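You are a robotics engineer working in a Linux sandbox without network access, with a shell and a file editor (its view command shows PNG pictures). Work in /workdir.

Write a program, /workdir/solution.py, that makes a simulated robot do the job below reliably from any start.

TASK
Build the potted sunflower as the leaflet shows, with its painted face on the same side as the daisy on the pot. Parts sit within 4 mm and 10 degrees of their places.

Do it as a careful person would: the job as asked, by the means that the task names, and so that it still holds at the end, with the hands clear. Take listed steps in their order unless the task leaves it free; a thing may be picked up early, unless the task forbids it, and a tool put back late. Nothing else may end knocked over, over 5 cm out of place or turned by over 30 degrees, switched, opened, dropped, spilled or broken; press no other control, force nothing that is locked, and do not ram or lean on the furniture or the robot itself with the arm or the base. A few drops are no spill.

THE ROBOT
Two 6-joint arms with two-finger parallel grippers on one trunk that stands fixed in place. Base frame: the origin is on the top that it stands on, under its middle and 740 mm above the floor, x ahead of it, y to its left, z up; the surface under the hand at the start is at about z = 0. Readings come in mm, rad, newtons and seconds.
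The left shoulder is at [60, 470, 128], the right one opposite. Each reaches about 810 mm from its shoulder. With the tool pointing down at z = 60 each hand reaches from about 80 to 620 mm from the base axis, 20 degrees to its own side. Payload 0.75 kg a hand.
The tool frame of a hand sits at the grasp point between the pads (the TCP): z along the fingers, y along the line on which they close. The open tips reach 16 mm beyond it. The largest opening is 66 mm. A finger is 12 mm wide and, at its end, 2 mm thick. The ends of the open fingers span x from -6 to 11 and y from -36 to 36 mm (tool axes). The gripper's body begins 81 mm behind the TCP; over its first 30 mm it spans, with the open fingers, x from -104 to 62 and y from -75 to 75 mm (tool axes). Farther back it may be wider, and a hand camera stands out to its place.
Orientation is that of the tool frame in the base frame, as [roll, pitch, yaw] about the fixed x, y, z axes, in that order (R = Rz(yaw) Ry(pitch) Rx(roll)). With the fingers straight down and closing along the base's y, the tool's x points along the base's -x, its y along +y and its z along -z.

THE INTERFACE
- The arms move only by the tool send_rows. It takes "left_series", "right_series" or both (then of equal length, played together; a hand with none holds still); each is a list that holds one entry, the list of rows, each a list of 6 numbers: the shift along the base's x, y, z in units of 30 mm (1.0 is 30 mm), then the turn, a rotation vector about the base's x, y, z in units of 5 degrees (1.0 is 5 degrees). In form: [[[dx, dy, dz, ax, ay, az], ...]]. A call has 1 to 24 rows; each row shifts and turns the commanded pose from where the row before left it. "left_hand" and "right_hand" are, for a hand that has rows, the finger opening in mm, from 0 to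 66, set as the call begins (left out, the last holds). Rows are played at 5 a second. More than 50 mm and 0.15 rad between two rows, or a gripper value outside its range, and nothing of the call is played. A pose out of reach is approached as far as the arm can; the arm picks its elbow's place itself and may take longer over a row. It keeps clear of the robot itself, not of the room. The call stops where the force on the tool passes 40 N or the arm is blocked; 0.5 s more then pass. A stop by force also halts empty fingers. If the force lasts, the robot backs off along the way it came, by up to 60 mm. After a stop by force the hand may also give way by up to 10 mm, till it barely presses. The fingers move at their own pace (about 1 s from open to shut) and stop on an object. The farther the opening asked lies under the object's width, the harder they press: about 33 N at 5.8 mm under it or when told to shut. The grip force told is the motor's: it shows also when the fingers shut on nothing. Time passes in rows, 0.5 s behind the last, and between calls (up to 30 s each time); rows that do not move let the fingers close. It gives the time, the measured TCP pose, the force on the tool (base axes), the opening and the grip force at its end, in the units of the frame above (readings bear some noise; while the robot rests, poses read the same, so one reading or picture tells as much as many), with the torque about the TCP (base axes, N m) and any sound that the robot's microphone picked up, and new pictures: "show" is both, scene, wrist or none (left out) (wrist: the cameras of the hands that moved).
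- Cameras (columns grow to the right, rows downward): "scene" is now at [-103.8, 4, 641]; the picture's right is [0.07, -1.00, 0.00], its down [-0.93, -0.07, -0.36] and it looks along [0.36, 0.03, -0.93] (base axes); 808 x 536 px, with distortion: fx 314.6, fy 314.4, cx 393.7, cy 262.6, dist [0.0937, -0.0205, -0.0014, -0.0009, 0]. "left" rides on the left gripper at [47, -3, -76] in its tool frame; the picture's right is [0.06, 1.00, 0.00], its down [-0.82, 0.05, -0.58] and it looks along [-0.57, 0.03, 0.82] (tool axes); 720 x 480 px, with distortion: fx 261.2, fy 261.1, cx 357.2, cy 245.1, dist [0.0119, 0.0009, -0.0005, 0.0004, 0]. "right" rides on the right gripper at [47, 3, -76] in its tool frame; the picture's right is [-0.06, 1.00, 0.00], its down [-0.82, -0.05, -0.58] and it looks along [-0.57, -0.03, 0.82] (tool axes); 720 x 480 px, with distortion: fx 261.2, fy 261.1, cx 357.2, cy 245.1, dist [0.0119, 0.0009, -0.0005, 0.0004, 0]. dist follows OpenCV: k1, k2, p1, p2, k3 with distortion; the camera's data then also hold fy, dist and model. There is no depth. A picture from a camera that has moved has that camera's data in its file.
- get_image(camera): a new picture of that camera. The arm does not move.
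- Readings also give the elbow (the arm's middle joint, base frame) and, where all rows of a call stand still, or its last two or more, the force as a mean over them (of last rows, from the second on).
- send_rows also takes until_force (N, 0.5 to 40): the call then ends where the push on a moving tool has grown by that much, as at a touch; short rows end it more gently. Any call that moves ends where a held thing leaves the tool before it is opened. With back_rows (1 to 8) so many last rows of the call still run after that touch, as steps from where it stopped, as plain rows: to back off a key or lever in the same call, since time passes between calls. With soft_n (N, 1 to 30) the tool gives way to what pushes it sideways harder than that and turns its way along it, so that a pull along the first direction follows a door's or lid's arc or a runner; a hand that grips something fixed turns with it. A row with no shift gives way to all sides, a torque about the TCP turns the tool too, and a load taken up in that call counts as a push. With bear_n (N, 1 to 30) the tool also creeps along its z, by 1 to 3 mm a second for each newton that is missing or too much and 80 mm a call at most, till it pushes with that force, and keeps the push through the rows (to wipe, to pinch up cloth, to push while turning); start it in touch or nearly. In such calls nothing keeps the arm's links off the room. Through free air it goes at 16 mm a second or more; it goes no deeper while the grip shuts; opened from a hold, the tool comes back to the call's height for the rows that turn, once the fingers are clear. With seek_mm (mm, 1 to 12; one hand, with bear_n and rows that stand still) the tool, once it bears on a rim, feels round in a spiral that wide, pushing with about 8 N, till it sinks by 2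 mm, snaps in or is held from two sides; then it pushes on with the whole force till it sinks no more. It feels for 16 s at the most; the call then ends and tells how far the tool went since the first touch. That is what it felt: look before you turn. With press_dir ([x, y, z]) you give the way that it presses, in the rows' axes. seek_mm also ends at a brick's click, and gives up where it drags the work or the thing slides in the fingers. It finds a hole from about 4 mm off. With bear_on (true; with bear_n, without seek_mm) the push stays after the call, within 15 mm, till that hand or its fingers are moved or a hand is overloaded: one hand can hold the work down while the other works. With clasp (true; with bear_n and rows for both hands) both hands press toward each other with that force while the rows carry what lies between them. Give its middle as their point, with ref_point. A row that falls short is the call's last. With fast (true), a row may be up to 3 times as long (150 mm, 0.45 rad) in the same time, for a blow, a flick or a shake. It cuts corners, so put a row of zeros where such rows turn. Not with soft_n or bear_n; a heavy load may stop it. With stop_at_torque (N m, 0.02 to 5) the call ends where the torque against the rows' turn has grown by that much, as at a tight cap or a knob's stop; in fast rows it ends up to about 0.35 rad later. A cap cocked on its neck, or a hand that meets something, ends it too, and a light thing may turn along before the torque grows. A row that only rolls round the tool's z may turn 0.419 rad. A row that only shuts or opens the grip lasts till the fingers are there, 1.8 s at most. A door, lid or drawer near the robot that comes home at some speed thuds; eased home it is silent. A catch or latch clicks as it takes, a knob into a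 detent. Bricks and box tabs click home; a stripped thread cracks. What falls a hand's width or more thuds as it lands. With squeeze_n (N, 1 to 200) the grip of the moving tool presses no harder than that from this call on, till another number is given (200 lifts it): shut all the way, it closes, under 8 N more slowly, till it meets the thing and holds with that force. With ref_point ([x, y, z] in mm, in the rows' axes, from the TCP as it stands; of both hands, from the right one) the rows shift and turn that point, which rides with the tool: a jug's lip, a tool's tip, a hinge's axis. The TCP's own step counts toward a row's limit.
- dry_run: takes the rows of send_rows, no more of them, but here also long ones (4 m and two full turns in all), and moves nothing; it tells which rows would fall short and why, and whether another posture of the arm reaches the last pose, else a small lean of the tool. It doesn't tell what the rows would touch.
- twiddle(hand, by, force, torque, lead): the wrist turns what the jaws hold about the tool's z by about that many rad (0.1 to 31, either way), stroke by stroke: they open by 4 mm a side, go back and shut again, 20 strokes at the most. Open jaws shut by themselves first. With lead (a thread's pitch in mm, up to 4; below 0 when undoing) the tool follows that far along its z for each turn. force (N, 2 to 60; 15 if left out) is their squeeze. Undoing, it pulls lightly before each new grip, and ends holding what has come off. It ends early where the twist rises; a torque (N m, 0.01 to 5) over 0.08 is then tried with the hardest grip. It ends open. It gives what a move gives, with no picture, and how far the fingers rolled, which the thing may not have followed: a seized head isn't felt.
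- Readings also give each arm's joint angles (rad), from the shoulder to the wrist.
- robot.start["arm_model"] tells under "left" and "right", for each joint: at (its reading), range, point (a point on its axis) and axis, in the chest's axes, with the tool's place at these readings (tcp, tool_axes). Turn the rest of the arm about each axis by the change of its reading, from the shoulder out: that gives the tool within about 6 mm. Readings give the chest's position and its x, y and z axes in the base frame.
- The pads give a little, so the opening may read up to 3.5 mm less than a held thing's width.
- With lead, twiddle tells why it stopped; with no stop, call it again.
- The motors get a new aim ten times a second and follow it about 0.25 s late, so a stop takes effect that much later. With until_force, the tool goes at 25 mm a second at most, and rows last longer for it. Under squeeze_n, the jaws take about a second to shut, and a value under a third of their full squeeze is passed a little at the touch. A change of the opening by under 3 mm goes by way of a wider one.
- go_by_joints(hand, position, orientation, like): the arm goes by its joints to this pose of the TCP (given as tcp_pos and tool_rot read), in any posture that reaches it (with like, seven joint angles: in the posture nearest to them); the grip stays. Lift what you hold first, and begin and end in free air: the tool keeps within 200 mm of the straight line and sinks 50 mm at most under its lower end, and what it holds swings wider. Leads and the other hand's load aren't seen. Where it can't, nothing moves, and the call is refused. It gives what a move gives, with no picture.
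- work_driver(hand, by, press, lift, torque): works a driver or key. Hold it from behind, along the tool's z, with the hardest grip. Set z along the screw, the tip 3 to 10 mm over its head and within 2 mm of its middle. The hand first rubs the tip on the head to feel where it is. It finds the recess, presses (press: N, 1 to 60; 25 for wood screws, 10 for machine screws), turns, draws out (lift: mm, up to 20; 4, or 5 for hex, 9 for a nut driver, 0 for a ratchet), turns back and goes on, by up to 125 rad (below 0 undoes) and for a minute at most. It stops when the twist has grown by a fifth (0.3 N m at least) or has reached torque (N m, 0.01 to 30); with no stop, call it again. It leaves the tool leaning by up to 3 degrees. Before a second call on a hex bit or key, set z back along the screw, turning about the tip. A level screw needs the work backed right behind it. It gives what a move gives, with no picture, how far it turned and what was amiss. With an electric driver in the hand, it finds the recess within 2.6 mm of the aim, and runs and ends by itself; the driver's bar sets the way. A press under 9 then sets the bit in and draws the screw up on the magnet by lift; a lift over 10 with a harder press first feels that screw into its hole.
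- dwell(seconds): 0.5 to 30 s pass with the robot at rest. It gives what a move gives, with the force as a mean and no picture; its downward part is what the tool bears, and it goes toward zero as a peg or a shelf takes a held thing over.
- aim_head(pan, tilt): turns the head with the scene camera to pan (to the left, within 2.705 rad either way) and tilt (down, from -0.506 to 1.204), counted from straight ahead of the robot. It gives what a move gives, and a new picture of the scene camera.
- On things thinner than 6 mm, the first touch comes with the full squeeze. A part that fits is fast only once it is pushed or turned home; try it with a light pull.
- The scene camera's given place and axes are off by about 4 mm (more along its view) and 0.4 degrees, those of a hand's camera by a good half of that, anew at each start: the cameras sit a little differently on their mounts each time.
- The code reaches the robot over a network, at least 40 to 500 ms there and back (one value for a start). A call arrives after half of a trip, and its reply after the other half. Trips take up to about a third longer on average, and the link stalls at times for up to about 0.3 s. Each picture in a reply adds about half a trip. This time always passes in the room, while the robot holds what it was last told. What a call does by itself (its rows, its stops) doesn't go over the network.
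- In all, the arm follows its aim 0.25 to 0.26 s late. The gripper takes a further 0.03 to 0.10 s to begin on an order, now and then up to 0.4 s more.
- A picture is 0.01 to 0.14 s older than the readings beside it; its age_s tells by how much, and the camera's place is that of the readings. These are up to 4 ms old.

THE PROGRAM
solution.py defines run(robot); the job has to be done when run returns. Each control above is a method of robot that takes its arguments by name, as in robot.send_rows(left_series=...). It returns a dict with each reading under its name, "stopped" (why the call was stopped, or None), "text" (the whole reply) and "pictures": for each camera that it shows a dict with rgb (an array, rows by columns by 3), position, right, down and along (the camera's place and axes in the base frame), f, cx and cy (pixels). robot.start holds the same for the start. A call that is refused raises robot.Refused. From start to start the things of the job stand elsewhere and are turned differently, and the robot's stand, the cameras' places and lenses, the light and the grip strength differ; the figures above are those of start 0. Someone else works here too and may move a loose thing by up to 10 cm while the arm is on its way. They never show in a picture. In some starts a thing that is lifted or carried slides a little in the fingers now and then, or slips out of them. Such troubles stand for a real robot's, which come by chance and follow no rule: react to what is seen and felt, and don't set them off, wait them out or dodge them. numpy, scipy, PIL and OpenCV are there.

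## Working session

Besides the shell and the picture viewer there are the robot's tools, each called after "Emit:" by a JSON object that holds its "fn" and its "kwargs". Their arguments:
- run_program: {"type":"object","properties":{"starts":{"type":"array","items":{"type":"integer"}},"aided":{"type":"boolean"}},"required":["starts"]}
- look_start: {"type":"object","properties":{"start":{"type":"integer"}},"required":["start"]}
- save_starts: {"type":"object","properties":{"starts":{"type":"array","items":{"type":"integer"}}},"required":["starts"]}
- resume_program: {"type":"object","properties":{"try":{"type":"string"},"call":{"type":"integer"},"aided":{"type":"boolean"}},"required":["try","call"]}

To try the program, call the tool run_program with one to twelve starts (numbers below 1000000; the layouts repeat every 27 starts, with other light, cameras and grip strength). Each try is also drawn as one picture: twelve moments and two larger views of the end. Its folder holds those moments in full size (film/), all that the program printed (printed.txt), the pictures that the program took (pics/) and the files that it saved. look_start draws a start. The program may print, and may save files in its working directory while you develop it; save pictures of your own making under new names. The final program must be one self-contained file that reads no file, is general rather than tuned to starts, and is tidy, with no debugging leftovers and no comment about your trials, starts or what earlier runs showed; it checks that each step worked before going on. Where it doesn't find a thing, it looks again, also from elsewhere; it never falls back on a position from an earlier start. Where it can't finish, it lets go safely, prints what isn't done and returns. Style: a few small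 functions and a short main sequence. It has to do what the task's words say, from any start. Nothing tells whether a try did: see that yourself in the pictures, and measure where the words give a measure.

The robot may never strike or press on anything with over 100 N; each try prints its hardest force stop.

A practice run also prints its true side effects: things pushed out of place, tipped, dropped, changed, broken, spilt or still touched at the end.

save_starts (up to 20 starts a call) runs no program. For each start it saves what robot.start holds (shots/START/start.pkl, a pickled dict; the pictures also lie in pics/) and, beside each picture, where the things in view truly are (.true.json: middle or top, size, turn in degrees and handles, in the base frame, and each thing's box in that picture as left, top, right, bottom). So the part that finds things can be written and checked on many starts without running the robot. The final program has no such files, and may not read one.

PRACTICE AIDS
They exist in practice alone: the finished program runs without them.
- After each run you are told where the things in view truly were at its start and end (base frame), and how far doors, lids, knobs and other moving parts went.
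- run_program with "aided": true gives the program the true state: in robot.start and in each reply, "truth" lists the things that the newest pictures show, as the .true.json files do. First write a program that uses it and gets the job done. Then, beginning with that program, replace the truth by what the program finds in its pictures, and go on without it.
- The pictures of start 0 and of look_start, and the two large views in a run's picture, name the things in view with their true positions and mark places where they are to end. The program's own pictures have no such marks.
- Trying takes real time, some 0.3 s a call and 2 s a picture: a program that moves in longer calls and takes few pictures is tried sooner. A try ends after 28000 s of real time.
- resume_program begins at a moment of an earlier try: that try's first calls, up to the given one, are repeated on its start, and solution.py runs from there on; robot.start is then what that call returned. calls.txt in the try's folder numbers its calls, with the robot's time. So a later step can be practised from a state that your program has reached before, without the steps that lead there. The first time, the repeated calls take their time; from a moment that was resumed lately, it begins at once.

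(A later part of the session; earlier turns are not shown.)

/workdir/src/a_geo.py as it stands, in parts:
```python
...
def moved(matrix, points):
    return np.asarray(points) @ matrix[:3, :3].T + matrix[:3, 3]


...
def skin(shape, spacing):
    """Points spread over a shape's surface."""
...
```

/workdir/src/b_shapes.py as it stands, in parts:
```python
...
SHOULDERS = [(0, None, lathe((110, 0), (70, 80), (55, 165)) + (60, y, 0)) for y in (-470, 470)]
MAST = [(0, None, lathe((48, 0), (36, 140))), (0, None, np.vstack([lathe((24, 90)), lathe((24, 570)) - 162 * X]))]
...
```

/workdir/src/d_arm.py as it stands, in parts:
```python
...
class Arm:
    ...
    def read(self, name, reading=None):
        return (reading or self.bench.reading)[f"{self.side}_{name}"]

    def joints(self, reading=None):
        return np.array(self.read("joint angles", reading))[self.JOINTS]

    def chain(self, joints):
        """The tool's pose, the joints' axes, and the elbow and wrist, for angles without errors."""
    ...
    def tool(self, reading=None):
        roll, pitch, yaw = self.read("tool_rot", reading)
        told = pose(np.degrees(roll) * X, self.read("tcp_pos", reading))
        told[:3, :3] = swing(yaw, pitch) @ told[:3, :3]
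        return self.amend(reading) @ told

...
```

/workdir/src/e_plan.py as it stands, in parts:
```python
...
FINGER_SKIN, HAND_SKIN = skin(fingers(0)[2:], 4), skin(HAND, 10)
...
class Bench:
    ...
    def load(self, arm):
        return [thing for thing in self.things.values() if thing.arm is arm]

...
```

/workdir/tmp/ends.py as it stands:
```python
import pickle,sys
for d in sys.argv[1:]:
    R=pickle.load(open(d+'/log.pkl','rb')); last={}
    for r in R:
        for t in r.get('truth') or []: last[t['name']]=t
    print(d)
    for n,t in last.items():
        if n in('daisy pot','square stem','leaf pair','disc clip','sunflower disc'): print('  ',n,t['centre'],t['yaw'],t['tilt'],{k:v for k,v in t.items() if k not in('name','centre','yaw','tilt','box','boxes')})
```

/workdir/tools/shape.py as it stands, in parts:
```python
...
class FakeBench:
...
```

Emit:
{"fn": "run_program", "kwargs": {"starts": [0,25,18,5,14,17,20,1], "aided": true}}

```text
start 0: the program ran to its end; ended at 1003 s after 552 calls; force stops 0; side effects: none; picture: runs/014_start0/film.png
truly, at the start (base frame, mm): daisy pot middle [147.0, 35.0, 36.0], turned -111.0 degrees; square stem middle [198.0, -115.0, 86.0], turned -90.0 degrees; leaf pair middle [263.0, -324.0, 16.0], turned -53.0 degrees; disc clip middle [3.0, -158.0, 21.0], turned 25.0 degrees; sunflower disc middle [163.0, 242.0, 70.0], turned -67.0 degrees; sunflower leaflet middle [383.0, 70.0, 133.0], turned -83.0 degrees; sunflower disc holder middle [165.0, 243.0, 16.0], turned -67.0 degrees; flower parts board middle [148.0, -170.0, 20.0], turned -90.0 degrees
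truly, at the end (base frame, mm): daisy pot middle [147.0, 35.0, 36.0], turned -111.0 degrees; square stem middle [147.0, 35.0, 112.0], turned -111.0 degrees; leaf pair middle [147.0, 35.0, 114.0], turned -111.0 degrees; disc clip middle [147.0, 35.0, 192.0], turned 68.0 degrees; sunflower disc middle [145.0, 36.0, 254.0], turned -112.0 degrees; sunflower disc holder middle [168.0, 244.0, 16.0], turned -66.0 degrees; brush box middle [270.0, -723.0, 10.0], turned 1.0 degrees; flower parts board middle [147.0, -171.0, 20.0], turned -90.0 degrees; sunflower leaflet middle [383.0, 70.0, 133.0], turned -83.0 degrees
the disc was moved
the disc does not sit right
the disc does not sit right
the sunflower is built
t 1003.4 calls 552 cpu 106

start 25: the program ran to its end; ended at 762 s after 373 calls; force stops 0; side effects: none; picture: runs/014_start25/film.png
truly, at the start (base frame, mm): daisy pot middle [187.0, 35.0, 36.0], turned -99.0 degrees; square stem middle [195.0, -123.0, 86.0], turned -93.0 degrees; leaf pair middle [56.0, -136.0, 25.0], turned 179.0 degrees; disc clip middle [156.0, -309.0, 19.0], turned 92.0 degrees; sunflower disc middle [198.0, 291.0, 70.0], turned -57.0 degrees; sunflower leaflet middle [386.0, 43.0, 133.0], turned -88.0 degrees; flower parts board middle [142.0, -175.0, 20.0], turned -93.0 degrees; sunflower disc holder middle [200.0, 292.0, 16.0], turned -57.0 degrees
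truly, at the end (base frame, mm): daisy pot middle [187.0, 35.0, 36.0], turned -99.0 degrees; square stem middle [187.0, 35.0, 112.0], turned 171.0 degrees; leaf pair middle [187.0, 35.0, 114.0], turned 82.0 degrees; disc clip middle [187.0, 34.0, 191.0], turned -99.0 degrees; sunflower disc middle [185.0, 33.0, 254.0], turned -99.0 degrees; sunflower disc holder middle [201.0, 293.0, 16.0], turned -57.0 degrees; brush box middle [270.0, -723.0, 10.0], turned 1.0 degrees; flower parts board middle [141.0, -176.0, 20.0], turned -93.0 degrees
the sunflower is built
t 762.2 calls 373 cpu 95

start 18: the program ran to its end; ended at 745 s after 410 calls; force stops 0; side effects: none; picture: runs/014_start18/film.png
truly, at the start (base frame, mm): daisy pot middle [177.0, 40.0, 36.0], turned -116.0 degrees; square stem middle [198.0, -115.0, 86.0], turned -90.0 degrees; leaf pair middle [37.0, -164.0, 19.0], turned 32.0 degrees; disc clip middle [205.0, -187.0, 30.0], turned 39.0 degrees; sunflower disc middle [126.0, 240.0, 70.0], turned -73.0 degrees; sunflower leaflet middle [384.0, 48.0, 133.0], turned -90.0 degrees; flower parts board middle [148.0, -170.0, 20.0], turned -90.0 degrees; sunflower disc holder middle [128.0, 241.0, 16.0], turned -73.0 degrees
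truly, at the end (base frame, mm): daisy pot middle [177.0, 40.0, 36.0], turned -116.0 degrees; square stem middle [178.0, 41.0, 112.0], turned -26.0 degrees; leaf pair middle [178.0, 41.0, 114.0], turned -116.0 degrees; disc clip middle [178.0, 41.0, 191.0], turned -117.0 degrees; sunflower disc middle [178.0, 42.0, 254.0], turned -117.0 degrees; sunflower disc holder middle [129.0, 241.0, 16.0], turned -73.0 degrees; brush box middle [270.0, -723.0, 10.0], turned 1.0 degrees; flower parts board middle [147.0, -172.0, 20.0], turned -90.0 degrees; sunflower leaflet middle [384.0, 48.0, 133.0], turned -90.0 degrees
the sunflower is built
t 744.9 calls 410 cpu 80

start 5: the program ran to its end; ended at 648 s after 237 calls; force stops 0; side effects: none; picture: runs/014_start5/film.png
truly, at the start (base frame, mm): daisy pot middle [157.0, 64.0, 36.0], turned -22.0 degrees; square stem middle [210.0, -108.0, 86.0], turned -90.0 degrees; leaf pair middle [184.0, -67.0, 25.0], turned -179.0 degrees; disc clip middle [26.0, -204.0, 21.0], turned -74.0 degrees; sunflower disc middle [124.0, 256.0, 70.0], turned -59.0 degrees; sunflower leaflet middle [389.0, 85.0, 133.0], turned -94.0 degrees; flower parts board middle [159.0, -163.0, 20.0], turned -90.0 degrees; sunflower disc holder middle [126.0, 258.0, 16.0], turned -59.0 degrees
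truly, at the end (base frame, mm): daisy pot middle [157.0, 64.0, 36.0], turned -22.0 degrees; square stem middle [157.0, 63.0, 112.0], turned -22.0 degrees; leaf pair middle [185.0, -68.0, 25.0], turned -179.0 degrees; disc clip middle [26.0, -204.0, 21.0], turned -74.0 degrees; sunflower disc middle [124.0, 256.0, 70.0], turned -59.0 degrees; sunflower disc holder middle [126.0, 258.0, 16.0], turned -59.0 degrees; brush box middle [270.0, -723.0, 10.0], turned 1.0 degrees; sunflower leaflet middle [389.0, 85.0, 133.0], turned -94.0 degrees; flower parts board middle [160.0, -164.0, 20.0], turned -91.0 degrees
no grasp of the leaves leaves room
the fingers met something above the leaves
the fingers met something above the leaves
no grasp of the leaves leaves room
no grasp of the leaves leaves room
no grasp of the leaves leaves room
no grasp of the leaves leaves room
no grasp of the leaves leaves room
not built in: leaves, clip, disc
t 647.8 calls 237 cpu 117

start 14: the program ran to its end; ended at 875 s after 411 calls; force stops 0; side effects: none; picture: runs/014_start14/film.png
truly, at the start (base frame, mm): daisy pot middle [163.0, 46.0, 36.0], turned -115.0 degrees; square stem middle [205.0, -105.0, 86.0], turned -93.0 degrees; leaf pair middle [104.0, -278.0, 16.0], turned 165.0 degrees; disc clip middle [178.0, -175.0, 30.0], turned 58.0 degrees; sunflower disc middle [190.0, 258.0, 70.0], turned -69.0 degrees; sunflower leaflet middle [390.0, 18.0, 133.0], turned -94.0 degrees; flower parts board middle [153.0, -158.0, 20.0], turned -93.0 degrees; sunflower disc holder middle [192.0, 259.0, 16.0], turned -69.0 degrees
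truly, at the end (base frame, mm): daisy pot middle [163.0, 46.0, 36.0], turned -115.0 degrees; square stem middle [163.0, 46.0, 112.0], turned -25.0 degrees; leaf pair middle [164.0, 47.0, 114.0], turned -116.0 degrees; disc clip middle [163.0, 47.0, 192.0], turned 62.0 degrees; sunflower disc middle [166.0, 46.0, 254.0], turned -117.0 degrees; sunflower disc holder middle [190.0, 259.0, 16.0], turned -69.0 degrees; brush box middle [270.0, -723.0, 10.0], turned 1.0 degrees; flower parts board middle [152.0, -160.0, 20.0], turned -93.0 degrees
a pose was out of reach
a pose was out of reach
the clip does not sit right
the disc does not sit right
the sunflower is built
t 874.6 calls 411 cpu 112

start 17: the program ran to its end; ended at 685 s after 252 calls; force stops 0; side effects: none; picture: runs/014_start17/film.png
truly, at the start (base frame, mm): daisy pot middle [124.0, -6.0, 36.0], turned -85.0 degrees; square stem middle [130.0, -155.0, 86.0], turned -96.0 degrees; leaf pair middle [158.0, -345.0, 16.0], turned -14.0 degrees; disc clip middle [93.0, -205.0, 30.0], turned 55.0 degrees; sunflower disc middle [111.0, 247.0, 70.0], turned -111.0 degrees; sunflower disc holder middle [114.0, 246.0, 16.0], turned -111.0 degrees; brush box middle [220.0, -773.0, 10.0], turned 1.0 degrees
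truly, at the end (base frame, mm): daisy pot middle [124.0, -6.0, 36.0], turned -85.0 degrees; square stem middle [124.0, -6.0, 112.0], turned 6.0 degrees; leaf pair middle [158.0, -345.0, 16.0], turned -14.0 degrees; disc clip middle [92.0, -208.0, 30.0], turned 55.0 degrees; sunflower disc middle [111.0, 247.0, 70.0], turned -111.0 degrees; sunflower disc holder middle [114.0, 246.0, 16.0], turned -111.0 degrees; flower parts board middle [74.0, -207.0, 20.0], turned -97.0 degrees; brush box middle [220.0, -773.0, 10.0], turned 1.0 degrees
a pose was out of reach
a pose was out of reach
a pose was out of reach
a pose was out of reach
a pose was out of reach
a pose was out of reach
a pose was out of reach
a pose was out of reach
not built in: leaves, clip, disc
t 685.1 calls 252 cpu 107

start 20: the program ran to its end; ended at 836 s after 373 calls; force stops 0; side effects: none; picture: runs/014_start20/film.png
truly, at the start (base frame, mm): daisy pot middle [145.0, 10.0, 36.0], turned -97.0 degrees; square stem middle [198.0, -115.0, 86.0], turned -90.0 degrees; leaf pair middle [86.0, -212.0, 25.0], turned 103.0 degrees; disc clip middle [169.0, -295.0, 21.0], turned 112.0 degrees; sunflower disc middle [208.0, 218.0, 70.0], turned -83.0 degrees; sunflower disc holder middle [211.0, 218.0, 16.0], turned -83.0 degrees; flower parts board middle [148.0, -170.0, 20.0], turned -90.0 degrees; brush box middle [270.0, -723.0, 10.0], turned 1.0 degrees
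truly, at the end (base frame, mm): daisy pot middle [145.0, 10.0, 36.0], turned -97.0 degrees; square stem middle [145.0, 11.0, 112.0], turned -6.0 degrees; leaf pair middle [145.0, 10.0, 114.0], turned 84.0 degrees; disc clip middle [145.0, 11.0, 192.0], turned 85.0 degrees; sunflower disc middle [143.0, 10.0, 254.0], turned -95.0 degrees; sunflower disc holder middle [209.0, 219.0, 16.0], turned -84.0 degrees; brush box middle [270.0, -723.0, 10.0], turned 1.0 degrees; flower parts board middle [148.0, -172.0, 20.0], turned -90.0 degrees; sunflower leaflet middle [387.0, 58.0, 133.0], turned -92.0 degrees
the disc does not sit right
the sunflower is built
t 835.4 calls 373 cpu 85

start 1: the program ran to its end; ended at 1123 s after 557 calls; force stops 0; side effects: none; picture: runs/014_start1/film.png
truly, at the start (base frame, mm): daisy pot middle [124.0, 54.0, 36.0], turned -83.0 degrees; square stem middle [115.0, -124.0, 86.0], turned -80.0 degrees; leaf pair middle [7.0, -248.0, 25.0], turned -107.0 degrees; disc clip middle [42.0, -93.0, 30.0], turned 31.0 degrees; sunflower disc middle [114.0, 277.0, 70.0], turned -76.0 degrees; sunflower leaflet middle [337.0, 88.0, 133.0], turned -97.0 degrees; flower parts board middle [75.0, -186.0, 20.0], turned -80.0 degrees; sunflower disc holder middle [117.0, 278.0, 16.0], turned -76.0 degrees
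truly, at the end (base frame, mm): daisy pot middle [135.0, 134.0, 36.0], turned -83.0 degrees; square stem middle [135.0, 134.0, 112.0], turned 7.0 degrees; leaf pair middle [135.0, 135.0, 114.0], turned -83.0 degrees; disc clip middle [135.0, 134.0, 191.0], turned 97.0 degrees; sunflower disc middle [134.0, 133.0, 254.0], turned -82.0 degrees; sunflower disc holder middle [118.0, 279.0, 16.0], turned -76.0 degrees; brush box middle [220.0, -723.0, 10.0], turned 1.0 degrees; sunflower leaflet middle [337.0, 88.0, 133.0], turned -97.0 degrees; flower parts board middle [79.0, -189.0, 20.0], turned -80.0 degrees
the pot is not where it was seen
the pot is not where it was seen
the clip does not sit right
the disc was moved
the disc does not sit right
the sunflower is built
t 1122.8 calls 557 cpu 140
```

```bash
cd /workdir; cat > tools/brief.sh <<'E'
#!/bin/bash
for d in "$@"; do echo "== $d"; grep -E "!!|TEXT|STOPPED|LAG|is_seated \[|choose_grasp|still_held|measure_pot \[|locate \[|set_down|Traceback|Error" $d/log.txt | grep -v "fit \|!! add\|!! prepare" | cut -c1-${W:-200}; done
E
chmod +x tools/brief.sh; W=260 tools/brief.sh runs/014_start17 runs/014_start14 runs/014_start5
```

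```text
== runs/014_start17
[52 171s] measure_pot [] 20.2s  pot[ 2.7 -2.3  2.1]y-0.3t0.0/0
[64 207s] locate ['stem'] 12.0s  stem[-0.4 -2.6 -1.6]y88.6t0.7/0
[65 223s] choose_grasp ['stem'] 0.1s right width 10 back 0 worth 3 lean 0
[152 337s] is_seated ['stem'] 0.5s True [-0.6 -0.1  0.7] [ 0.1  0.3 -0.2]
[165 382s] locate ['leaves'] 2.1s  leaves[-4.2 -2.3 -1.4]y179.7t0.5/0
[166 386s] choose_grasp ['leaves'] 1.2s right width 24 back 4 worth 3 lean 25
[167 393s] TEXT right hand out of reach, approached as far as the arm can: row 23 (row 23: the arm would meet the robot's body; short by 4.0 mm and 0.035 rad)
[167 393s] !! pick Trouble('a pose was out of reach')
[177 424s] locate ['leaves'] 3.0s  leaves[-4.  -2.4 -1.9]y179.5t0.5/0
[179 432s] choose_grasp ['leaves'] 1.0s right width 24 back 4 worth 3 lean 25
[180 439s] TEXT right hand out of reach, approached as far as the arm can: row 23 (row 23: the arm would meet the robot's body; short by 7.0 mm and 0.052 rad)
[180 439s] !! pick Trouble('a pose was out of reach')
[189 463s] locate ['leaves'] 2.0s  leaves[-4.3 -2.3 -1.3]y179.4t0.5/0
[190 468s] choose_grasp ['leaves'] 1.1s right width 24 back 4 worth 3 lean 25
[191 474s] TEXT right hand out of reach, approached as far as the arm can: row 23 (row 23: the arm would meet the robot's body; short by 8.0 mm and 0.07 rad)
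[191 474s] !! pick Trouble('a pose was out of reach')
[201 503s] locate ['leaves'] 2.1s  leaves[-4.  -2.4 -1.8]y179.4t0.4/0
[202 509s] choose_grasp ['leaves'] 1.0s right width 24 back 4 worth 3 lean 25
[203 515s] TEXT right hand out of reach, approached as far as the arm can: row 23 (row 23: the arm would meet the robot's body; short by 4.0 mm and 0.035 rad)
[203 515s] !! pick Trouble('a pose was out of reach')
[213 546s] locate ['leaves'] 2.2s  leaves[-4.  -2.5 -1.3]y179.5t0.6/0
[214 550s] choose_grasp ['leaves'] 1.2s right width 24 back 4 worth 3 lean 25
[215 557s] TEXT right hand out of reach, approached as far as the arm can: row 23 (row 23: the arm would meet the robot's body; short by 9.0 mm and 0.07 rad)
[215 557s] !! pick Trouble('a pose was out of reach')
[225 588s] locate ['leaves'] 2.1s  leaves[-4.6 -2.2 -1.3]y179.5t0.6/0
[226 593s] choose_grasp ['leaves'] 1.2s right width 24 back 4 worth 3 lean 25
[227 599s] TEXT right hand out of reach, approached as far as the arm can: row 23 (row 23: the arm would meet the robot's body; short by 6.0 mm and 0.052 rad)
[227 599s] !! pick Trouble('a pose was out of reach')
[237 629s] locate ['leaves'] 1.9s  leaves[-4.3 -2.7 -1. ]y179.4t0.4/0
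[238 634s] choose_grasp ['leaves'] 1.2s right width 24 back 4 worth 3 lean 25
[239 641s] TEXT right hand out of reach, approached as far as the arm can: row 23 (row 23: the arm would meet the robot's body; short by 6.0 mm and 0.052 rad)
[239 641s] !! pick Trouble('a pose was out of reach')
[249 668s] locate ['leaves'] 2.1s  leaves[-4.  -2.1 -1. ]y179.6t0.7/0
[250 674s] choose_grasp ['leaves'] 0.8s right width 24 back 4 worth 3 lean 25
[251 680s] TEXT right hand out of reach, approached as far as the arm can: row 23 (row 23: the arm would meet the robot's body; short by 6.0 mm and 0.052 rad)
[251 680s] !! pick Trouble('a pose was out of reach')
== runs/014_start14
[49 165s] measure_pot [] 18.9s  pot[ 0.2 -0.9  2.1]y0.4t0.0/0
[60 198s] locate ['stem'] 10.6s  stem[ 0.5 -1.1 -2.7]y91.3t0.7/0
[61 212s] choose_grasp ['stem'] 0.1s right width 10 back 0 worth 3 lean 5
[120 297s] is_seated ['stem'] 0.5s True [-0.  -0.2  0.5] [-0.6  0.   0.4]
[134 347s] locate ['leaves'] 6.5s  leaves[ 0.3 -1.1 -1.2]y0.1t0.7/0
[136 361s] choose_grasp ['leaves'] 0.6s right width 24 back 4 worth 3 lean 25
[138 366s] TEXT right hand out of reach, approached as far as the arm can: row 1 (row 1: the arm would meet the robot's body; short by 7.0 mm and 0.017 rad)
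[138 366s] !! pick Trouble('a pose was out of reach')
[149 399s] locate ['leaves'] 2.1s  leaves[ 0.3 -1.3 -1.2]y0.3t0.6/0
[150 404s] choose_grasp ['leaves'] 0.9s right width 24 back 4 worth 3 lean 25
[151 409s] TEXT right hand out of reach, approached as far as the arm can: row 12 (row 12: the arm would meet the robot's body; short by 4.0 mm and 0.017 rad)
[151 409s] !! pick Trouble('a pose was out of reach')
[161 435s] locate ['leaves'] 2.0s  leaves[ 0.2 -0.6 -1.1]y0.2t0.6/0
[163 443s] choose_grasp ['leaves'] 1.0s right width 24 back 4 worth 3 lean 25
[236 540s]    LAG right [ -2.7   0.3  -0.1   1.6   0.4 -22.1] [144.2  30.  129.7 -21.3 115.7  51.3]
[239 544s] is_seated ['leaves'] 0.6s True [-0.5  0.  -0.4] [-0.1  0.1 -0.4]
[251 581s] locate ['clip'] 1.5s  clip[ 0.1 -0.8  0.5]y0.5t0.4/0
[252 585s] choose_grasp ['clip'] 1.9s right width 15.5 back 0 worth 3 lean 10
[314 674s] is_seated ['clip'] 0.5s False [-0.7 -0.1 -3.5] [-0.1 -0.3  1. ]
[324 704s] locate ['clip'] 1.8s  clip[-1.1 -1.8  1.2]y-179.9t0.8/0
[324 704s] is_seated ['clip'] 3.0s True [ 0.1  0.4 -3.2] [-1.2  0.6  0.8]
[335 739s] locate ['disc'] 3.4s  disc[ 2.  -1.2 -0.1]y0.0t3.7/93
[337 749s] choose_grasp ['disc'] 0.0s left width 1.2 back 6 worth 3 lean 5
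[398 833s] is_seated ['disc'] 1.8s False [ 5.6  4.1 -4.5] [-1.8 -0.2 -0.7]
[410 866s] locate ['disc'] 3.8s  disc[-0.7 -2.2 -0.6]y-0.8t2.2/87
[410 866s] is_seated ['disc'] 0.5s True [-1.2  2.8 -0.9] [-1.7 -0.   0. ]
== runs/014_start5
[48 162s] measure_pot [] 18.0s  pot[ 1.4 -2.8  2. ]y-1.0t0.0/0
[59 196s] locate ['stem'] 11.8s  stem[ 1.1 -2.6 -2.5]y90.5t0.8/0
[60 212s] choose_grasp ['stem'] 0.2s right width 10 back 0 worth 3 lean 10
[130 307s] is_seated ['stem'] 0.5s True [-0.1 -0.   0.5] [-0.   0.7 -0.3]
[141 346s] locate ['leaves'] 2.2s  leaves[ 1.2 -2.8 -1.7]y-179.9t0.5/0
[142 352s] !! choose_grasp Trouble('no grasp of the leaves leaves room')
[142 352s] !! pick Trouble('no grasp of the leaves leaves room')
[151 379s] locate ['leaves'] 1.9s  leaves[ 0.6 -2.5 -2.4]y-179.9t0.6/0
[152 384s] choose_grasp ['leaves'] 2.9s right width 24 back 4 worth 3 lean 35
[160 400s] !! pick Trouble('the fingers met something above the leaves')
[174 433s] locate ['leaves'] 2.0s  leaves[ 1.2 -2.5 -2. ]y179.9t0.8/0
[176 442s] choose_grasp ['leaves'] 1.9s left width 24 back 4 worth 3 lean 25
[182 456s] !! pick Trouble('the fingers met something above the leaves')
[196 496s] locate ['leaves'] 2.1s  leaves[ 0.6 -2.3 -2. ]y-180.0t0.6/0
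[197 502s] !! choose_grasp Trouble('no grasp of the leaves leaves room')
[197 502s] !! pick Trouble('no grasp of the leaves leaves room')
[207 537s] locate ['leaves'] 2.9s  leaves[ 0.9 -2.3 -2. ]y-179.9t0.5/0
[208 545s] !! choose_grasp Trouble('no grasp of the leaves leaves room')
[208 545s] !! pick Trouble('no grasp of the leaves leaves room')
[217 574s] locate ['leaves'] 2.0s  leaves[ 0.8 -2.3 -1.8]y-179.9t0.6/0
[218 581s] !! choose_grasp Trouble('no grasp of the leaves leaves room')
[218 581s] !! pick Trouble('no grasp of the leaves leaves room')
[226 609s] locate ['leaves'] 2.1s  leaves[ 0.5 -2.4 -1.8]y180.0t0.7/0
[227 614s] !! choose_grasp Trouble('no grasp of the leaves leaves room')
[227 614s] !! pick Trouble('no grasp of the leaves leaves room')
[236 642s] locate ['leaves'] 2.3s  leaves[ 0.6 -2.3 -2.1]y179.9t0.5/0
[237 648s] !! choose_grasp Trouble('no grasp of the leaves leaves room')
[237 648s] !! pick Trouble('no grasp of the leaves leaves room')
```

```bash
cd /workdir && cat > tmp/t20.py <<'E'
exec(open('/workdir/tools/shape.py').read())
for d,calls in (('runs/014_start17',(167,180,191)),('runs/014_start14',(138,151))):
    R=pickle.load(open(d+'/log.pkl','rb')); b=FakeBench(R[0]); arm=b.arms[1]
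    for c in calls:
        b.reading=R[c]; q=arm.joints(); tool,axes,elbow,wrist=arm.chain(q)
        print(d,c,'q',q,'tcp',tool[:3,3],'z',tool[:3,2],'x',tool[:3,0],'\n   elbow',elbow,'wrist',wrist,'sh',arm.shoulder, 'w',arm.read('grip_width'))
        H=moved(tool,np.vstack([HAND_SKIN,FINGER_SKIN+33*Y,(FINGER_SKIN+33*Y)*[1,-1,1]]))
        S=skin(SHOULDERS,5); dd=cdist(H,S); i,j=np.unravel_index(dd.argmin(),dd.shape); print('   hand-shoulder',dd.min(),moved(inv(tool),H[i]),S[j])
        U=np.linspace(arm.shoulder,elbow,30); dd=cdist(H,U); i,j=np.unravel_index(dd.argmin(),dd.shape); print('   hand-upper',dd.min(),moved(inv(tool),H[i]),j)
        M=skin(MAST,5); dd=cdist(H,M); print('   hand-mast',dd.min())
        print('   ',R[c]['text'].split('\n')[0][:150])
E
python3 tmp/t20.py; sed -n '/^\[152 384s/,/^\[183/p' runs/014_start5/log.txt | grep -v "fit locate" | cut -c1-200 | head -50
```

```text
runs/014_start17 167 q [ 0.5  -0.27  2.54  0.35  1.2  -2.52] tcp [ 162.68 -342.32   59.75] z [-0.4   0.15 -0.91] x [ 0.87 -0.27 -0.42] 
   elbow [  39.66 -481.16  433.07] wrist [ 242.11 -371.61  240.68] sh [  60.1 -470.1  128.1] w 65.9
   hand-shoulder 31.64847634740688 [-27.1  65.5 -54.2] [ 117.19 -423.59  108.43]
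   hand-upper 101.97770267826628 [-28.  75. -78.] 0
   hand-mast 284.70089228745604
    t: 392.9
runs/014_start17 180 q [ 0.52 -0.27  2.54  0.35  1.17 -2.49] tcp [ 163.59 -339.69   56.75] z [-0.38  0.14 -0.91] x [ 0.87 -0.29 -0.41] 
   elbow [  40.67 -481.09  433.14] wrist [ 239.82 -368.39  239.14] sh [  60.1 -470.1  128.1] w 65.9
   hand-shoulder 32.34914834875565 [-27.1  65.5 -54.2] [ 116.23 -422.46  108.43]
   hand-upper 102.32580339893241 [-28.  75. -78.] 0
   hand-mast 279.41876945012444
    t: 438.9
runs/014_start17 191 q [ 0.52 -0.27  2.55  0.35  1.17 -2.48] tcp [ 162.46 -339.57   56.04] z [-0.39  0.15 -0.91] x [ 0.86 -0.3  -0.41] 
   elbow [  41.2  -480.79  433.18] wrist [ 239.51 -368.57  238.04] sh [  60.1 -470.1  128.1] w 65.9
   hand-shoulder 31.5823468274354 [-27.1  65.5 -54.2] [ 117.5  -421.54  103.71]
   hand-upper 101.48237496888328 [-28.  75. -78.] 0
   hand-mast 278.6762205622863
    t: 474.2
runs/014_start14 138 q [ 1.99 -0.3   2.55 -0.35  1.2   2.41] tcp [  57.3  -309.01   62.86] z [ 0.4  -0.11 -0.91] x [-0.88  0.22 -0.41] 
   elbow [  73.48 -500.49  432.04] wrist [ -22.13 -286.52  244.75] sh [  59.9 -470.1  128. ] w 65.6
   hand-shoulder 28.963133126121082 [-27.1 -65.5 -54.2] [  48.69 -398.6   113.14]
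   hand-upper 96.5262073294697 [-28. -75. -78.] 1
   hand-mast 181.38930603237065
    t: 365.9
runs/014_start14 151 q [ 1.95 -0.28  2.55 -0.33  1.17  2.37] tcp [  59.87 -307.67   55.43] z [ 0.37 -0.13 -0.92] x [-0.89  0.22 -0.39] 
   elbow [  69.2  -493.71  432.8 ] wrist [ -14.66 -280.79  238.8 ] sh [  59.9 -470.1  128. ] w 65.6
   hand-shoulder 29.190036578781715 [-27.1 -65.5 -54.2] [  48.45 -397.05  108.43]
   hand-upper 97.99639240568617 [-28. -75. -78.] 0
   hand-mast 177.4834935790921
    t: 408.8
[152 384s] choose_grasp ['leaves'] 2.9s right width 24 back 4 worth 3 lean 35
[155 393s]   settle right (2, 5) -> None 2 calls, miss [-0.2 -0.1  0.2 -1.2 -1.8 -0.7] w 65.8
[156 394s] fit pick ['leaves'] 214/226 [ 0.4 -0.1 -0.2  0.1  0.1  0.7]
[160 400s]   glide right (12,) -> False 3 calls, miss [ 0.5 -0.4  0.1 -1.2  1.1 18.4] w 40.6
[160 400s] !! pick Trouble('the fingers met something above the leaves')
[160 400s] !! add Trouble('the fingers met something above the leaves')
[163 403s]   glide right (15, 22) -> True 3 calls, miss [-0.9  0.2 -0.2  1.1 -4.2 -6.4] w 39.7
[164 405s] recover [] 0.0s 
[166 410s] follow_pot [] 0.1s 
[167 412s] survey [] 2.6s  leaflet[ 2.  -2.7 -0.5]y1.0t0.0/0 pot[ 1.3 -3.3  1.1]y-0.1t0.1/0 disc[-2.3  0.2  0. ]y-1.0t0.0/93 clip[-1.7 -3.7  3.5]y174.0t0.0/0 stem[ 2.  -2.6 -0.5]y-0.4t0.6/0 leaves[ 4.
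[174 433s] fit best_fit ['leaves', 'leaves'] 210/218 147/171 158/172 [ 0.4  0.7  0.9 -3.1  1.5  3.4]
[174 433s] fit best_fit ['leaves', 'leaves'] 210/218 148/171 157/172 [-0. -0.  0.  0.  0.  0.]
[174 433s] locate ['leaves'] 2.0s  leaves[ 1.2 -2.5 -2. ]y179.9t0.8/0
[176 442s] choose_grasp ['leaves'] 1.9s left width 24 back 4 worth 3 lean 25
[177 449s]   settle left (2, 5) -> None 0 calls, miss [ 0.  -0.2 -0.4  0.1  1.1  0.5] w 65.9
[178 450s] fit pick ['leaves'] 236/240 [-0.1 -0.6 -1.3 -0.6  0.1  0. ]
[182 456s]   glide left (12,) -> False 3 calls, miss [-0.7 -0.5  0.1  0.3 -0.9 21. ] w 39.4
[182 456s] !! pick Trouble('the fingers met something above the leaves')
[182 456s] !! add Trouble('the fingers met something above the leaves')
[185 459s]   glide left (15, 22) -> True 3 calls, miss [  1.8   0.2   0.1  -0.5   3.3 -15.9] w 40.2
[186 461s] recover [] 0.0s 
[188 468s] follow_pot [] 0.1s 
[189 470s] survey [] 3.8s  leaflet[ 2.5 -2.4 -0.5]y1.0t0.0/0 pot[ 1.3 -3.3  1.1]y-0.1t0.1/0 disc[-2.4  0.   0. ]y-1.0t0.0/93 clip[-1.7 -3.8  3.5]y174.0t0.0/0 stem[ 2.  -2.6 -0.5]y-0.4t0.6/0 leaves[ 3.
[196 496s] fit best_fit ['leaves', 'leaves'] 198/201 132/167 184/211 [ 0.2  0.6  1.  -2.7  1.7  3.4]
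[196 496s] fit best_fit ['leaves', 'leaves'] 198/201 132/167 184/211 [ 0. -0. -0. -0.  0.  0.]
[196 496s] locate ['leaves'] 2.1s  leaves[ 0.6 -2.3 -2. ]y-180.0t0.6/0
[197 502s] !! choose_grasp Trouble('no grasp of the leaves leaves room')
[197 502s] !! pick Trouble('no grasp of the leaves leaves room')
[197 502s] !! add Trouble('no grasp of the leaves leaves room')
[197 502s] recover [] 0.0s 
[198 506s] follow_pot [] 0.1s 
[199 507s] survey [] 3.6s  leaflet[ 2.7 -2.4 -0.5]y1.0t0.0/0 pot[ 1.3 -3.3  1.1]y-0.1t0.1/0 disc[-2.2 -0.2  0. ]y-1.0t0.0/93 clip[-1.7 -3.8  3.5]y174.0t0.0/0 stem[ 2.  -2.6 -0.5]y-0.4t0.6/0 leaves[ 3.
[207 537s] fit best_fit ['leaves', 'leaves'] 203/213 146/187 153/168 [-0.   0.5  1.1 -2.5  1.7  3.3]
[207 537s] fit best_fit ['leaves', 'leaves'] 203/213 146/187 154/168 [ 0.  -0.  -0.   0.  -0.   0.1]
[207 537s] locate ['leaves'] 2.9s  leaves[ 0.9 -2.3 -2. ]y-179.9t0.5/0
[208 545s] !! choose_grasp Trouble('no grasp of the leaves leaves room')
[208 545s] !! pick Trouble('no grasp of the leaves leaves room')
[208 545s] !! add Trouble('no grasp of the leaves leaves room')
[208 545s] recover [] 0.0s 
[209 548s] follow_pot [] 0.1s 
[210 550s] survey [] 3.9s  leaflet[ 2.1 -2.6 -0.5]y1.0t0.0/0 pot[ 1.3 -3.3  1.1]y-0.1t0.1/0 disc[-2.3 -0.1  0. ]y-1.0t0.0/93 clip[-1.7 -3.8  3.5]y174.0t0.0/0 stem[ 2.  -2.6 -0.5]y-0.4t0.6/0 leaves[ 3.
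[217 574s] fit best_fit ['leaves', 'leaves'] 206/211 140/178 149/179 [ 0.2  0.5  1.1 -2.5  1.7  3.6]
[217 574s] fit best_fit ['leaves', 'leaves'] 206/211 140/178 148/179 [ 0. -0. -0. -0.  0.  0.]
[217 574s] locate ['leaves'] 2.0s  leaves[ 0.8 -2.3 -1.8]y-179.9t0.6/0
[218 581s] !! choose_grasp Trouble('no grasp of the leaves leaves room')
[218 581s] !! pick Trouble('no grasp of the leaves leaves room')
[218 581s] !! add Trouble('no grasp of the leaves leaves room')
[218 581s] recover [] 0.0s 
[219 585s] follow_pot [] 0.1s 
[220 586s] survey [] 3.8s  leaflet[ 2.5 -2.5 -0.5]y1.0t0.0/0 pot[ 1.3 -3.3  1.1]y-0.1t0.1/0 disc[-2.5  0.2  0. ]y-1.0t0.0/93 clip[-1.7 -3.8  3.5]y174.0t0.0/0 stem[ 2.  -2.6 -0.5]y-0.4t0.6/0 leaves[ 3.
```

```bash
cd /workdir && W=170 tools/brief.sh runs/014_start0 runs/014_start1 runs/014_start20 runs/014_start25 runs/014_start18; python3 tmp/ends.py runs/014_start{0,1,20,25,18,14} | grep -E "runs|sunflower|pot|clip" | cut -c1-130
```

```text
== runs/014_start0
[50 164s] measure_pot [] 18.0s  pot[-0.8  1.7  2.1]y0.7t0.0/0
[61 197s] locate ['stem'] 7.8s  stem[ 0.   2.4 -1.5]y-179.9t0.3/0
[62 208s] choose_grasp ['stem'] 0.1s right width 10 back 0 worth 3 lean 0
[134 304s] is_seated ['stem'] 0.6s True [-0.  -0.   0.7] [-0.1 -0.   0.1]
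[146 345s] locate ['leaves'] 1.9s  leaves[ 2.7  3.2 -0.3]y-179.6t0.1/0
[147 350s] choose_grasp ['leaves'] 1.2s right width 24 back 4 worth 3 lean 25
[217 445s] is_seated ['leaves'] 0.6s True [ 0.4 -1.3 -0.7] [-0.9 -0.6 -0.4]
[229 485s] locate ['clip'] 2.0s  clip[-0.3  1.2  1.5]y0.6t0.5/0
[230 490s] choose_grasp ['clip'] 1.6s right width 15.5 back 0 worth 3 lean 10
[296 579s] is_seated ['clip'] 0.5s True [-1.   0.3 -1.4] [-0.  -0.6 -0.4]
[307 608s] locate ['disc'] 6.4s  disc[-2.8  3.9 -1.3]y1.5t3.9/93
[308 616s] choose_grasp ['disc'] 0.1s left width 1.2 back 6 worth 3 lean 5
[311 621s] !! pick Trouble('the disc was moved')
[320 642s] locate ['disc'] 6.1s  disc[-2.   3.8 -1.2]y1.3t4.0/93
[322 655s] choose_grasp ['disc'] 0.0s left width 1.2 back 6 worth 3 lean 5
[391 744s] is_seated ['disc'] 0.2s False [ 3.  -3.7  0.4] [ 3.3  0.8 -0.5]
[402 774s] locate ['disc'] 2.5s  disc[-1.   1.6 -1.3]y0.4t2.0/92
[402 774s] is_seated ['disc'] 0.4s False [ 1.4 -2.9  0.2] [ 3.2 -0.5  0.1]
[403 781s] choose_grasp ['disc'] 0.1s left width 1.2 back 6 worth 3 lean 5
[465 862s] is_seated ['disc'] 0.3s False [-0.1  4.  -0.8] [-3.   0.3  0.7]
[476 894s] locate ['disc'] 6.1s  disc[-1.   2.  -1.3]y1.3t3.9/86
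[476 894s] is_seated ['disc'] 0.6s False [0.6 3.7 0. ] [-3.6 -0.7 -0. ]
[477 904s] choose_grasp ['disc'] 0.1s left width 1.2 back 6 worth 3 lean 5
[550 994s] is_seated ['disc'] 0.3s True [-1.8 -1.3  0.1] [ 1.9 -1.1 -0.2]
== runs/014_start1
[28 94s] !! measure_pot Trouble('the pot is not where it was seen')
[72 233s] !! measure_pot Trouble('the pot is not where it was seen')
[114 370s] measure_pot [] 15.1s  pot[-6.5 -1.1  2.1]y-1.1t0.0/0
[124 400s] locate ['stem'] 9.7s  stem[-5.1 -0.4 -1.6]y89.1t0.2/0
[125 412s] choose_grasp ['stem'] 0.4s right width 10 back 0 worth 3 lean 25
[192 498s]    LAG right [ -2.5   1.3   0.4   2.3  -3.7 -23.5] [139.8  60.4  98.8  18.  110.8 -34.6]
[193 499s]    LAG right [ -2.4   1.1   0.6   2.7  -2.5 -22.5] [139.8  60.2  92.9  17.6 115.9 -33.9]
[199 506s] is_seated ['stem'] 0.5s True [-0.7 -0.1  0.3] [-0.1 -0.   0.9]
[212 550s] locate ['leaves'] 2.2s  leaves[-4.3 -1.4 -0.5]y-179.7t0.3/0
[213 556s] choose_grasp ['leaves'] 1.2s right width 24 back 0 worth 3 lean 30
[238 591s]    LAG right [ -2.6   1.2   0.7   5.    0.2 -23.5] [138.6  57.2  84.1  21.3 121.8 -36.1]
[289 657s]    LAG right [ -2.5   1.1   0.3   3.6  -4.8 -23.7] [138.8  56.9 114.3  22.2  93.  -38.2]
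[290 658s]    LAG right [ -2.4   1.1   0.6   3.3  -3.5 -23.9] [138.8  55.3 110.3  22.2  97.2 -38.2]
[291 658s]    LAG right [ -2.7   1.1   0.8   3.5  -2.1 -24. ] [138.8  55.2 104.5  21.5 103.  -37. ]
[292 659s]    LAG right [ -2.7   1.1   0.8   3.6  -1.8 -24.5] [138.8  54.6 100.5  21.1 107.  -36.1]
[293 660s]    LAG right [ -2.5   1.1   0.7   3.8  -1.1 -24.7] [138.8  54.5  95.8  20.8 111.2 -35.4]
[296 664s] is_seated ['leaves'] 0.5s True [-0.8  0.1  0.2] [ 0.1  0.3 -1.1]
[308 702s] locate ['clip'] 1.9s  clip[-4.7 -0.8  1.2]y-0.2t0.5/0
[309 707s] choose_grasp ['clip'] 2.3s right width 15.5 back 0 worth 3 lean 35
[370 798s] is_seated ['clip'] 0.2s False [-1.9 -1.6 -2.6] [-0.2  0.4 -0.4]
[381 829s] locate ['clip'] 1.3s  clip[-6.9 -1.9  1. ]y178.1t0.6/0
[381 829s] is_seated ['clip'] 3.1s True [ 0.1 -0.8 -2.7] [ 0.1  0.1 -1.6]
[391 854s] locate ['disc'] 4.9s  disc[ 0.2 -0.2  0.1]y-2.5t3.2/93
[393 867s] choose_grasp ['disc'] 1.1s left width 1.2 back 6 worth 3 lean 0
[396 873s] !! pick Trouble('the disc was moved')
[406 896s] locate ['disc'] 3.9s  disc[ 5.  1. -1.]y-2.2t6.3/93
[408 909s] choose_grasp ['disc'] 0.9s left width 1.2 back 6 worth 3 lean 0
[485 1000s] is_seated ['disc'] 0.6s False [-1.  -4.1  0.4] [ 4.3 -1.5 -0.2]
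[496 1032s] locate ['disc'] 1.8s  disc[-6.7 -1.9 -1. ]y-1.6t3.7/93
[496 1032s] is_seated ['disc'] 0.6s False [-0.9 -3.5  0.9] [ 4.3 -1.6 -1. ]
[497 1038s] choose_grasp ['disc'] 0.1s left width 1.2 back 6 worth 3 lean 0
[555 1114s] is_seated ['disc'] 0.4s True [0.7 0.  0.4] [ 0.6 -1.  -0.5]
== runs/014_start20
[48 182s] measure_pot [] 20.9s  pot[-7.8  0.2  2.1]y0.3t0.0/0
[58 213s] locate ['stem'] 10.5s  stem[-7.5  0.1 -1.6]y91.5t0.2/0
[60 231s] choose_grasp ['stem'] 0.1s right width 10 back 0 worth 3 lean 0
[123 339s] is_seated ['stem'] 0.5s True [ 0.4 -0.5  0.6] [-0.3 -0.2 -0.2]
[135 378s] locate ['leaves'] 1.6s  leaves[-7.3 -0.  -1.7]y-0.1t0.1/0
[137 386s] choose_grasp ['leaves'] 1.4s right width 24 back 4 worth 3 lean 10
[213 508s] is_seated ['leaves'] 0.6s True [-0.3 -0.5 -0.3] [-0.8  0.4 -0.5]
[224 545s] locate ['clip'] 1.7s  clip[-7.4  0.1  1.2]y-0.3t0.4/0
[225 549s] choose_grasp ['clip'] 0.1s right width 15.5 back 0 worth 3 lean 0
[280 645s] is_seated ['clip'] 0.5s True [-0.1 -0.3  0.5] [-0.9  0.2 -0.1]
[291 679s] locate ['disc'] 6.2s  disc[-6.2 -0.8 -1.3]y-1.1t3.2/93
[292 688s] choose_grasp ['disc'] 0.1s left width 1.2 back 6 worth 3 lean 10
[362 798s] is_seated ['disc'] 0.2s False [ 2.6 -3.2  0.3] [ 2.9  0.6 -0. ]
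[372 829s] locate ['disc'] 1.2s  disc[-7.1 -0.6 -1.2]y-0.2t2.1/92
[372 829s] is_seated ['disc'] 0.4s True [ 1.1 -2.9  0.4] [ 3.1 -0.9 -0.1]
== runs/014_start25
[53 186s] measure_pot [] 19.0s  pot[ 6.5 -1.   2. ]y0.3t0.0/0
[63 218s] locate ['stem'] 12.0s  stem[ 5.6 -0.2 -0.9]y87.4t0.2/0
[65 236s] choose_grasp ['stem'] 0.1s right width 10 back 0 worth 3 lean 5
[145 354s] is_seated ['stem'] 0.5s True [-0.2  0.1  0.7] [-0.2  0.2  0.6]
[156 390s] locate ['leaves'] 1.9s  leaves[ 6.5 -0.1 -1.7]y-179.9t0.4/0
[158 399s] choose_grasp ['leaves'] 1.2s right width 24 back 4 worth 3 lean 25
[229 500s] is_seated ['leaves'] 0.5s True [-0.1 -1.  -0.9] [-0.7 -0.4  0.8]
[241 539s] locate ['clip'] 2.0s  clip[ 7.4 -0.2  2.3]y-179.7t71.4/71
[242 546s] choose_grasp ['clip'] 0.7s right width 15.5 back 0 worth 3 lean 50
[297 628s] is_seated ['clip'] 0.3s True [-0.1 -1.2  0.9] [ 0.2 -0.1 -1.4]
[307 658s] locate ['disc'] 7.6s  disc[10.1  1.2 -1.7]y1.8t5.5/93
[308 668s] choose_grasp ['disc'] 0.1s left width 1.2 back 6 worth 3 lean 10
[370 751s] is_seated ['disc'] 0.3s True [ 0.5 -0.3  0.4] [ 0.1 -1.4 -0.1]
== runs/014_start18
[44 146s] measure_pot [] 18.3s  pot[6.5 1.4 2.1]y0.8t0.0/0
[53 170s] locate ['stem'] 11.2s  stem[ 6.1  1.3 -1.6]y88.8t0.2/0
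[54 184s] choose_grasp ['stem'] 0.1s right width 10 back 0 worth 3 lean 5
[126 284s] is_seated ['stem'] 0.3s True [0.2 0.5 0.7] [ 0.2 -0.1  0.5]
[137 322s] locate ['leaves'] 2.1s  leaves[ 6.   2.8 -0.4]y-2.8t25.0/25
[138 327s] choose_grasp ['leaves'] 1.0s right width 24 back 4 worth 3 lean 25
[262 480s] is_seated ['leaves'] 0.6s True [-0.3  0.  -0.3] [-0.6 -1.3 -0.3]
[274 521s] locate ['clip'] 2.0s  clip[5.8 1.8 0.9]y0.0t0.3/0
[275 526s] choose_grasp ['clip'] 1.7s right width 15.5 back 0 worth 3 lean 10
[332 615s] is_seated ['clip'] 0.5s True [-0.6  0.7 -2.2] [ 0.1 -0.   0. ]
[342 640s] locate ['disc'] 4.5s  disc[ 5.4  1.9 -1.8]y2.9t6.6/93
[343 647s] choose_grasp ['disc'] 0.1s left width 1.2 back 6 worth 3 lean 5
[407 733s] is_seated ['disc'] 0.2s True [-0.2  0.8 -0.2] [ 0.2 -0.6 -1. ]
runs/014_start0
   daisy pot [147.0, 35.0, 36.0] -111.0 0 {'size': [107.0, 107.0, 72.0], 'foot_top_z': [0.0, 72.0]}
   disc clip [147.0, 35.0, 192.0] 68.0 0 {'size': [40.0, 26.0, 41.0], 'foot_top_z': [171.0, 212.0]}
   sunflower disc [145.0, 36.0, 254.0] -112.0 92 {'size': [120.0, 120.0, 1.0], 'foot_top_z': [190.0, 318.0]}
runs/014_start1
   daisy pot [135.0, 134.0, 36.0] -83.0 0 {'size': [107.0, 107.0, 72.0], 'foot_top_z': [0.0, 72.0]}
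   disc clip [135.0, 134.0, 191.0] 97.0 0 {'size': [40.0, 26.0, 41.0], 'foot_top_z': [171.0, 212.0]}
   sunflower disc [134.0, 133.0, 254.0] -82.0 91 {'size': [120.0, 120.0, 1.0], 'foot_top_z': [192.0, 316.0]}
runs/014_start20
   daisy pot [145.0, 10.0, 36.0] -97.0 0 {'size': [107.0, 107.0, 72.0], 'foot_top_z': [0.0, 72.0]}
   disc clip [145.0, 11.0, 192.0] 85.0 0 {'size': [40.0, 26.0, 41.0], 'foot_top_z': [171.0, 212.0]}
   sunflower disc [143.0, 10.0, 254.0] -95.0 92 {'size': [120.0, 120.0, 1.0], 'foot_top_z': [192.0, 316.0]}
runs/014_start25
   daisy pot [187.0, 35.0, 36.0] -99.0 0 {'size': [107.0, 107.0, 72.0], 'foot_top_z': [0.0, 72.0]}
   disc clip [187.0, 34.0, 191.0] -99.0 0 {'size': [40.0, 26.0, 41.0], 'foot_top_z': [171.0, 212.0]}
   sunflower disc [185.0, 33.0, 254.0] -99.0 91 {'size': [120.0, 120.0, 1.0], 'foot_top_z': [192.0, 316.0]}
runs/014_start18
   daisy pot [177.0, 40.0, 36.0] -116.0 0 {'size': [107.0, 107.0, 72.0], 'foot_top_z': [0.0, 72.0]}
   disc clip [178.0, 41.0, 191.0] -117.0 0 {'size': [40.0, 26.0, 41.0], 'foot_top_z': [171.0, 212.0]}
   sunflower disc [178.0, 42.0, 254.0] -117.0 90 {'size': [120.0, 120.0, 1.0], 'foot_top_z': [193.0, 315.0]}
runs/014_start14
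   daisy pot [163.0, 46.0, 36.0] -115.0 0 {'size': [107.0, 107.0, 72.0], 'foot_top_z': [0.0, 72.0]}
   disc clip [163.0, 47.0, 192.0] 62.0 0 {'size': [40.0, 26.0, 41.0], 'foot_top_z': [171.0, 212.0]}
   sunflower disc [166.0, 46.0, 254.0] -117.0 87 {'size': [120.0, 120.0, 1.0], 'foot_top_z': [192.0, 316.0]}
```

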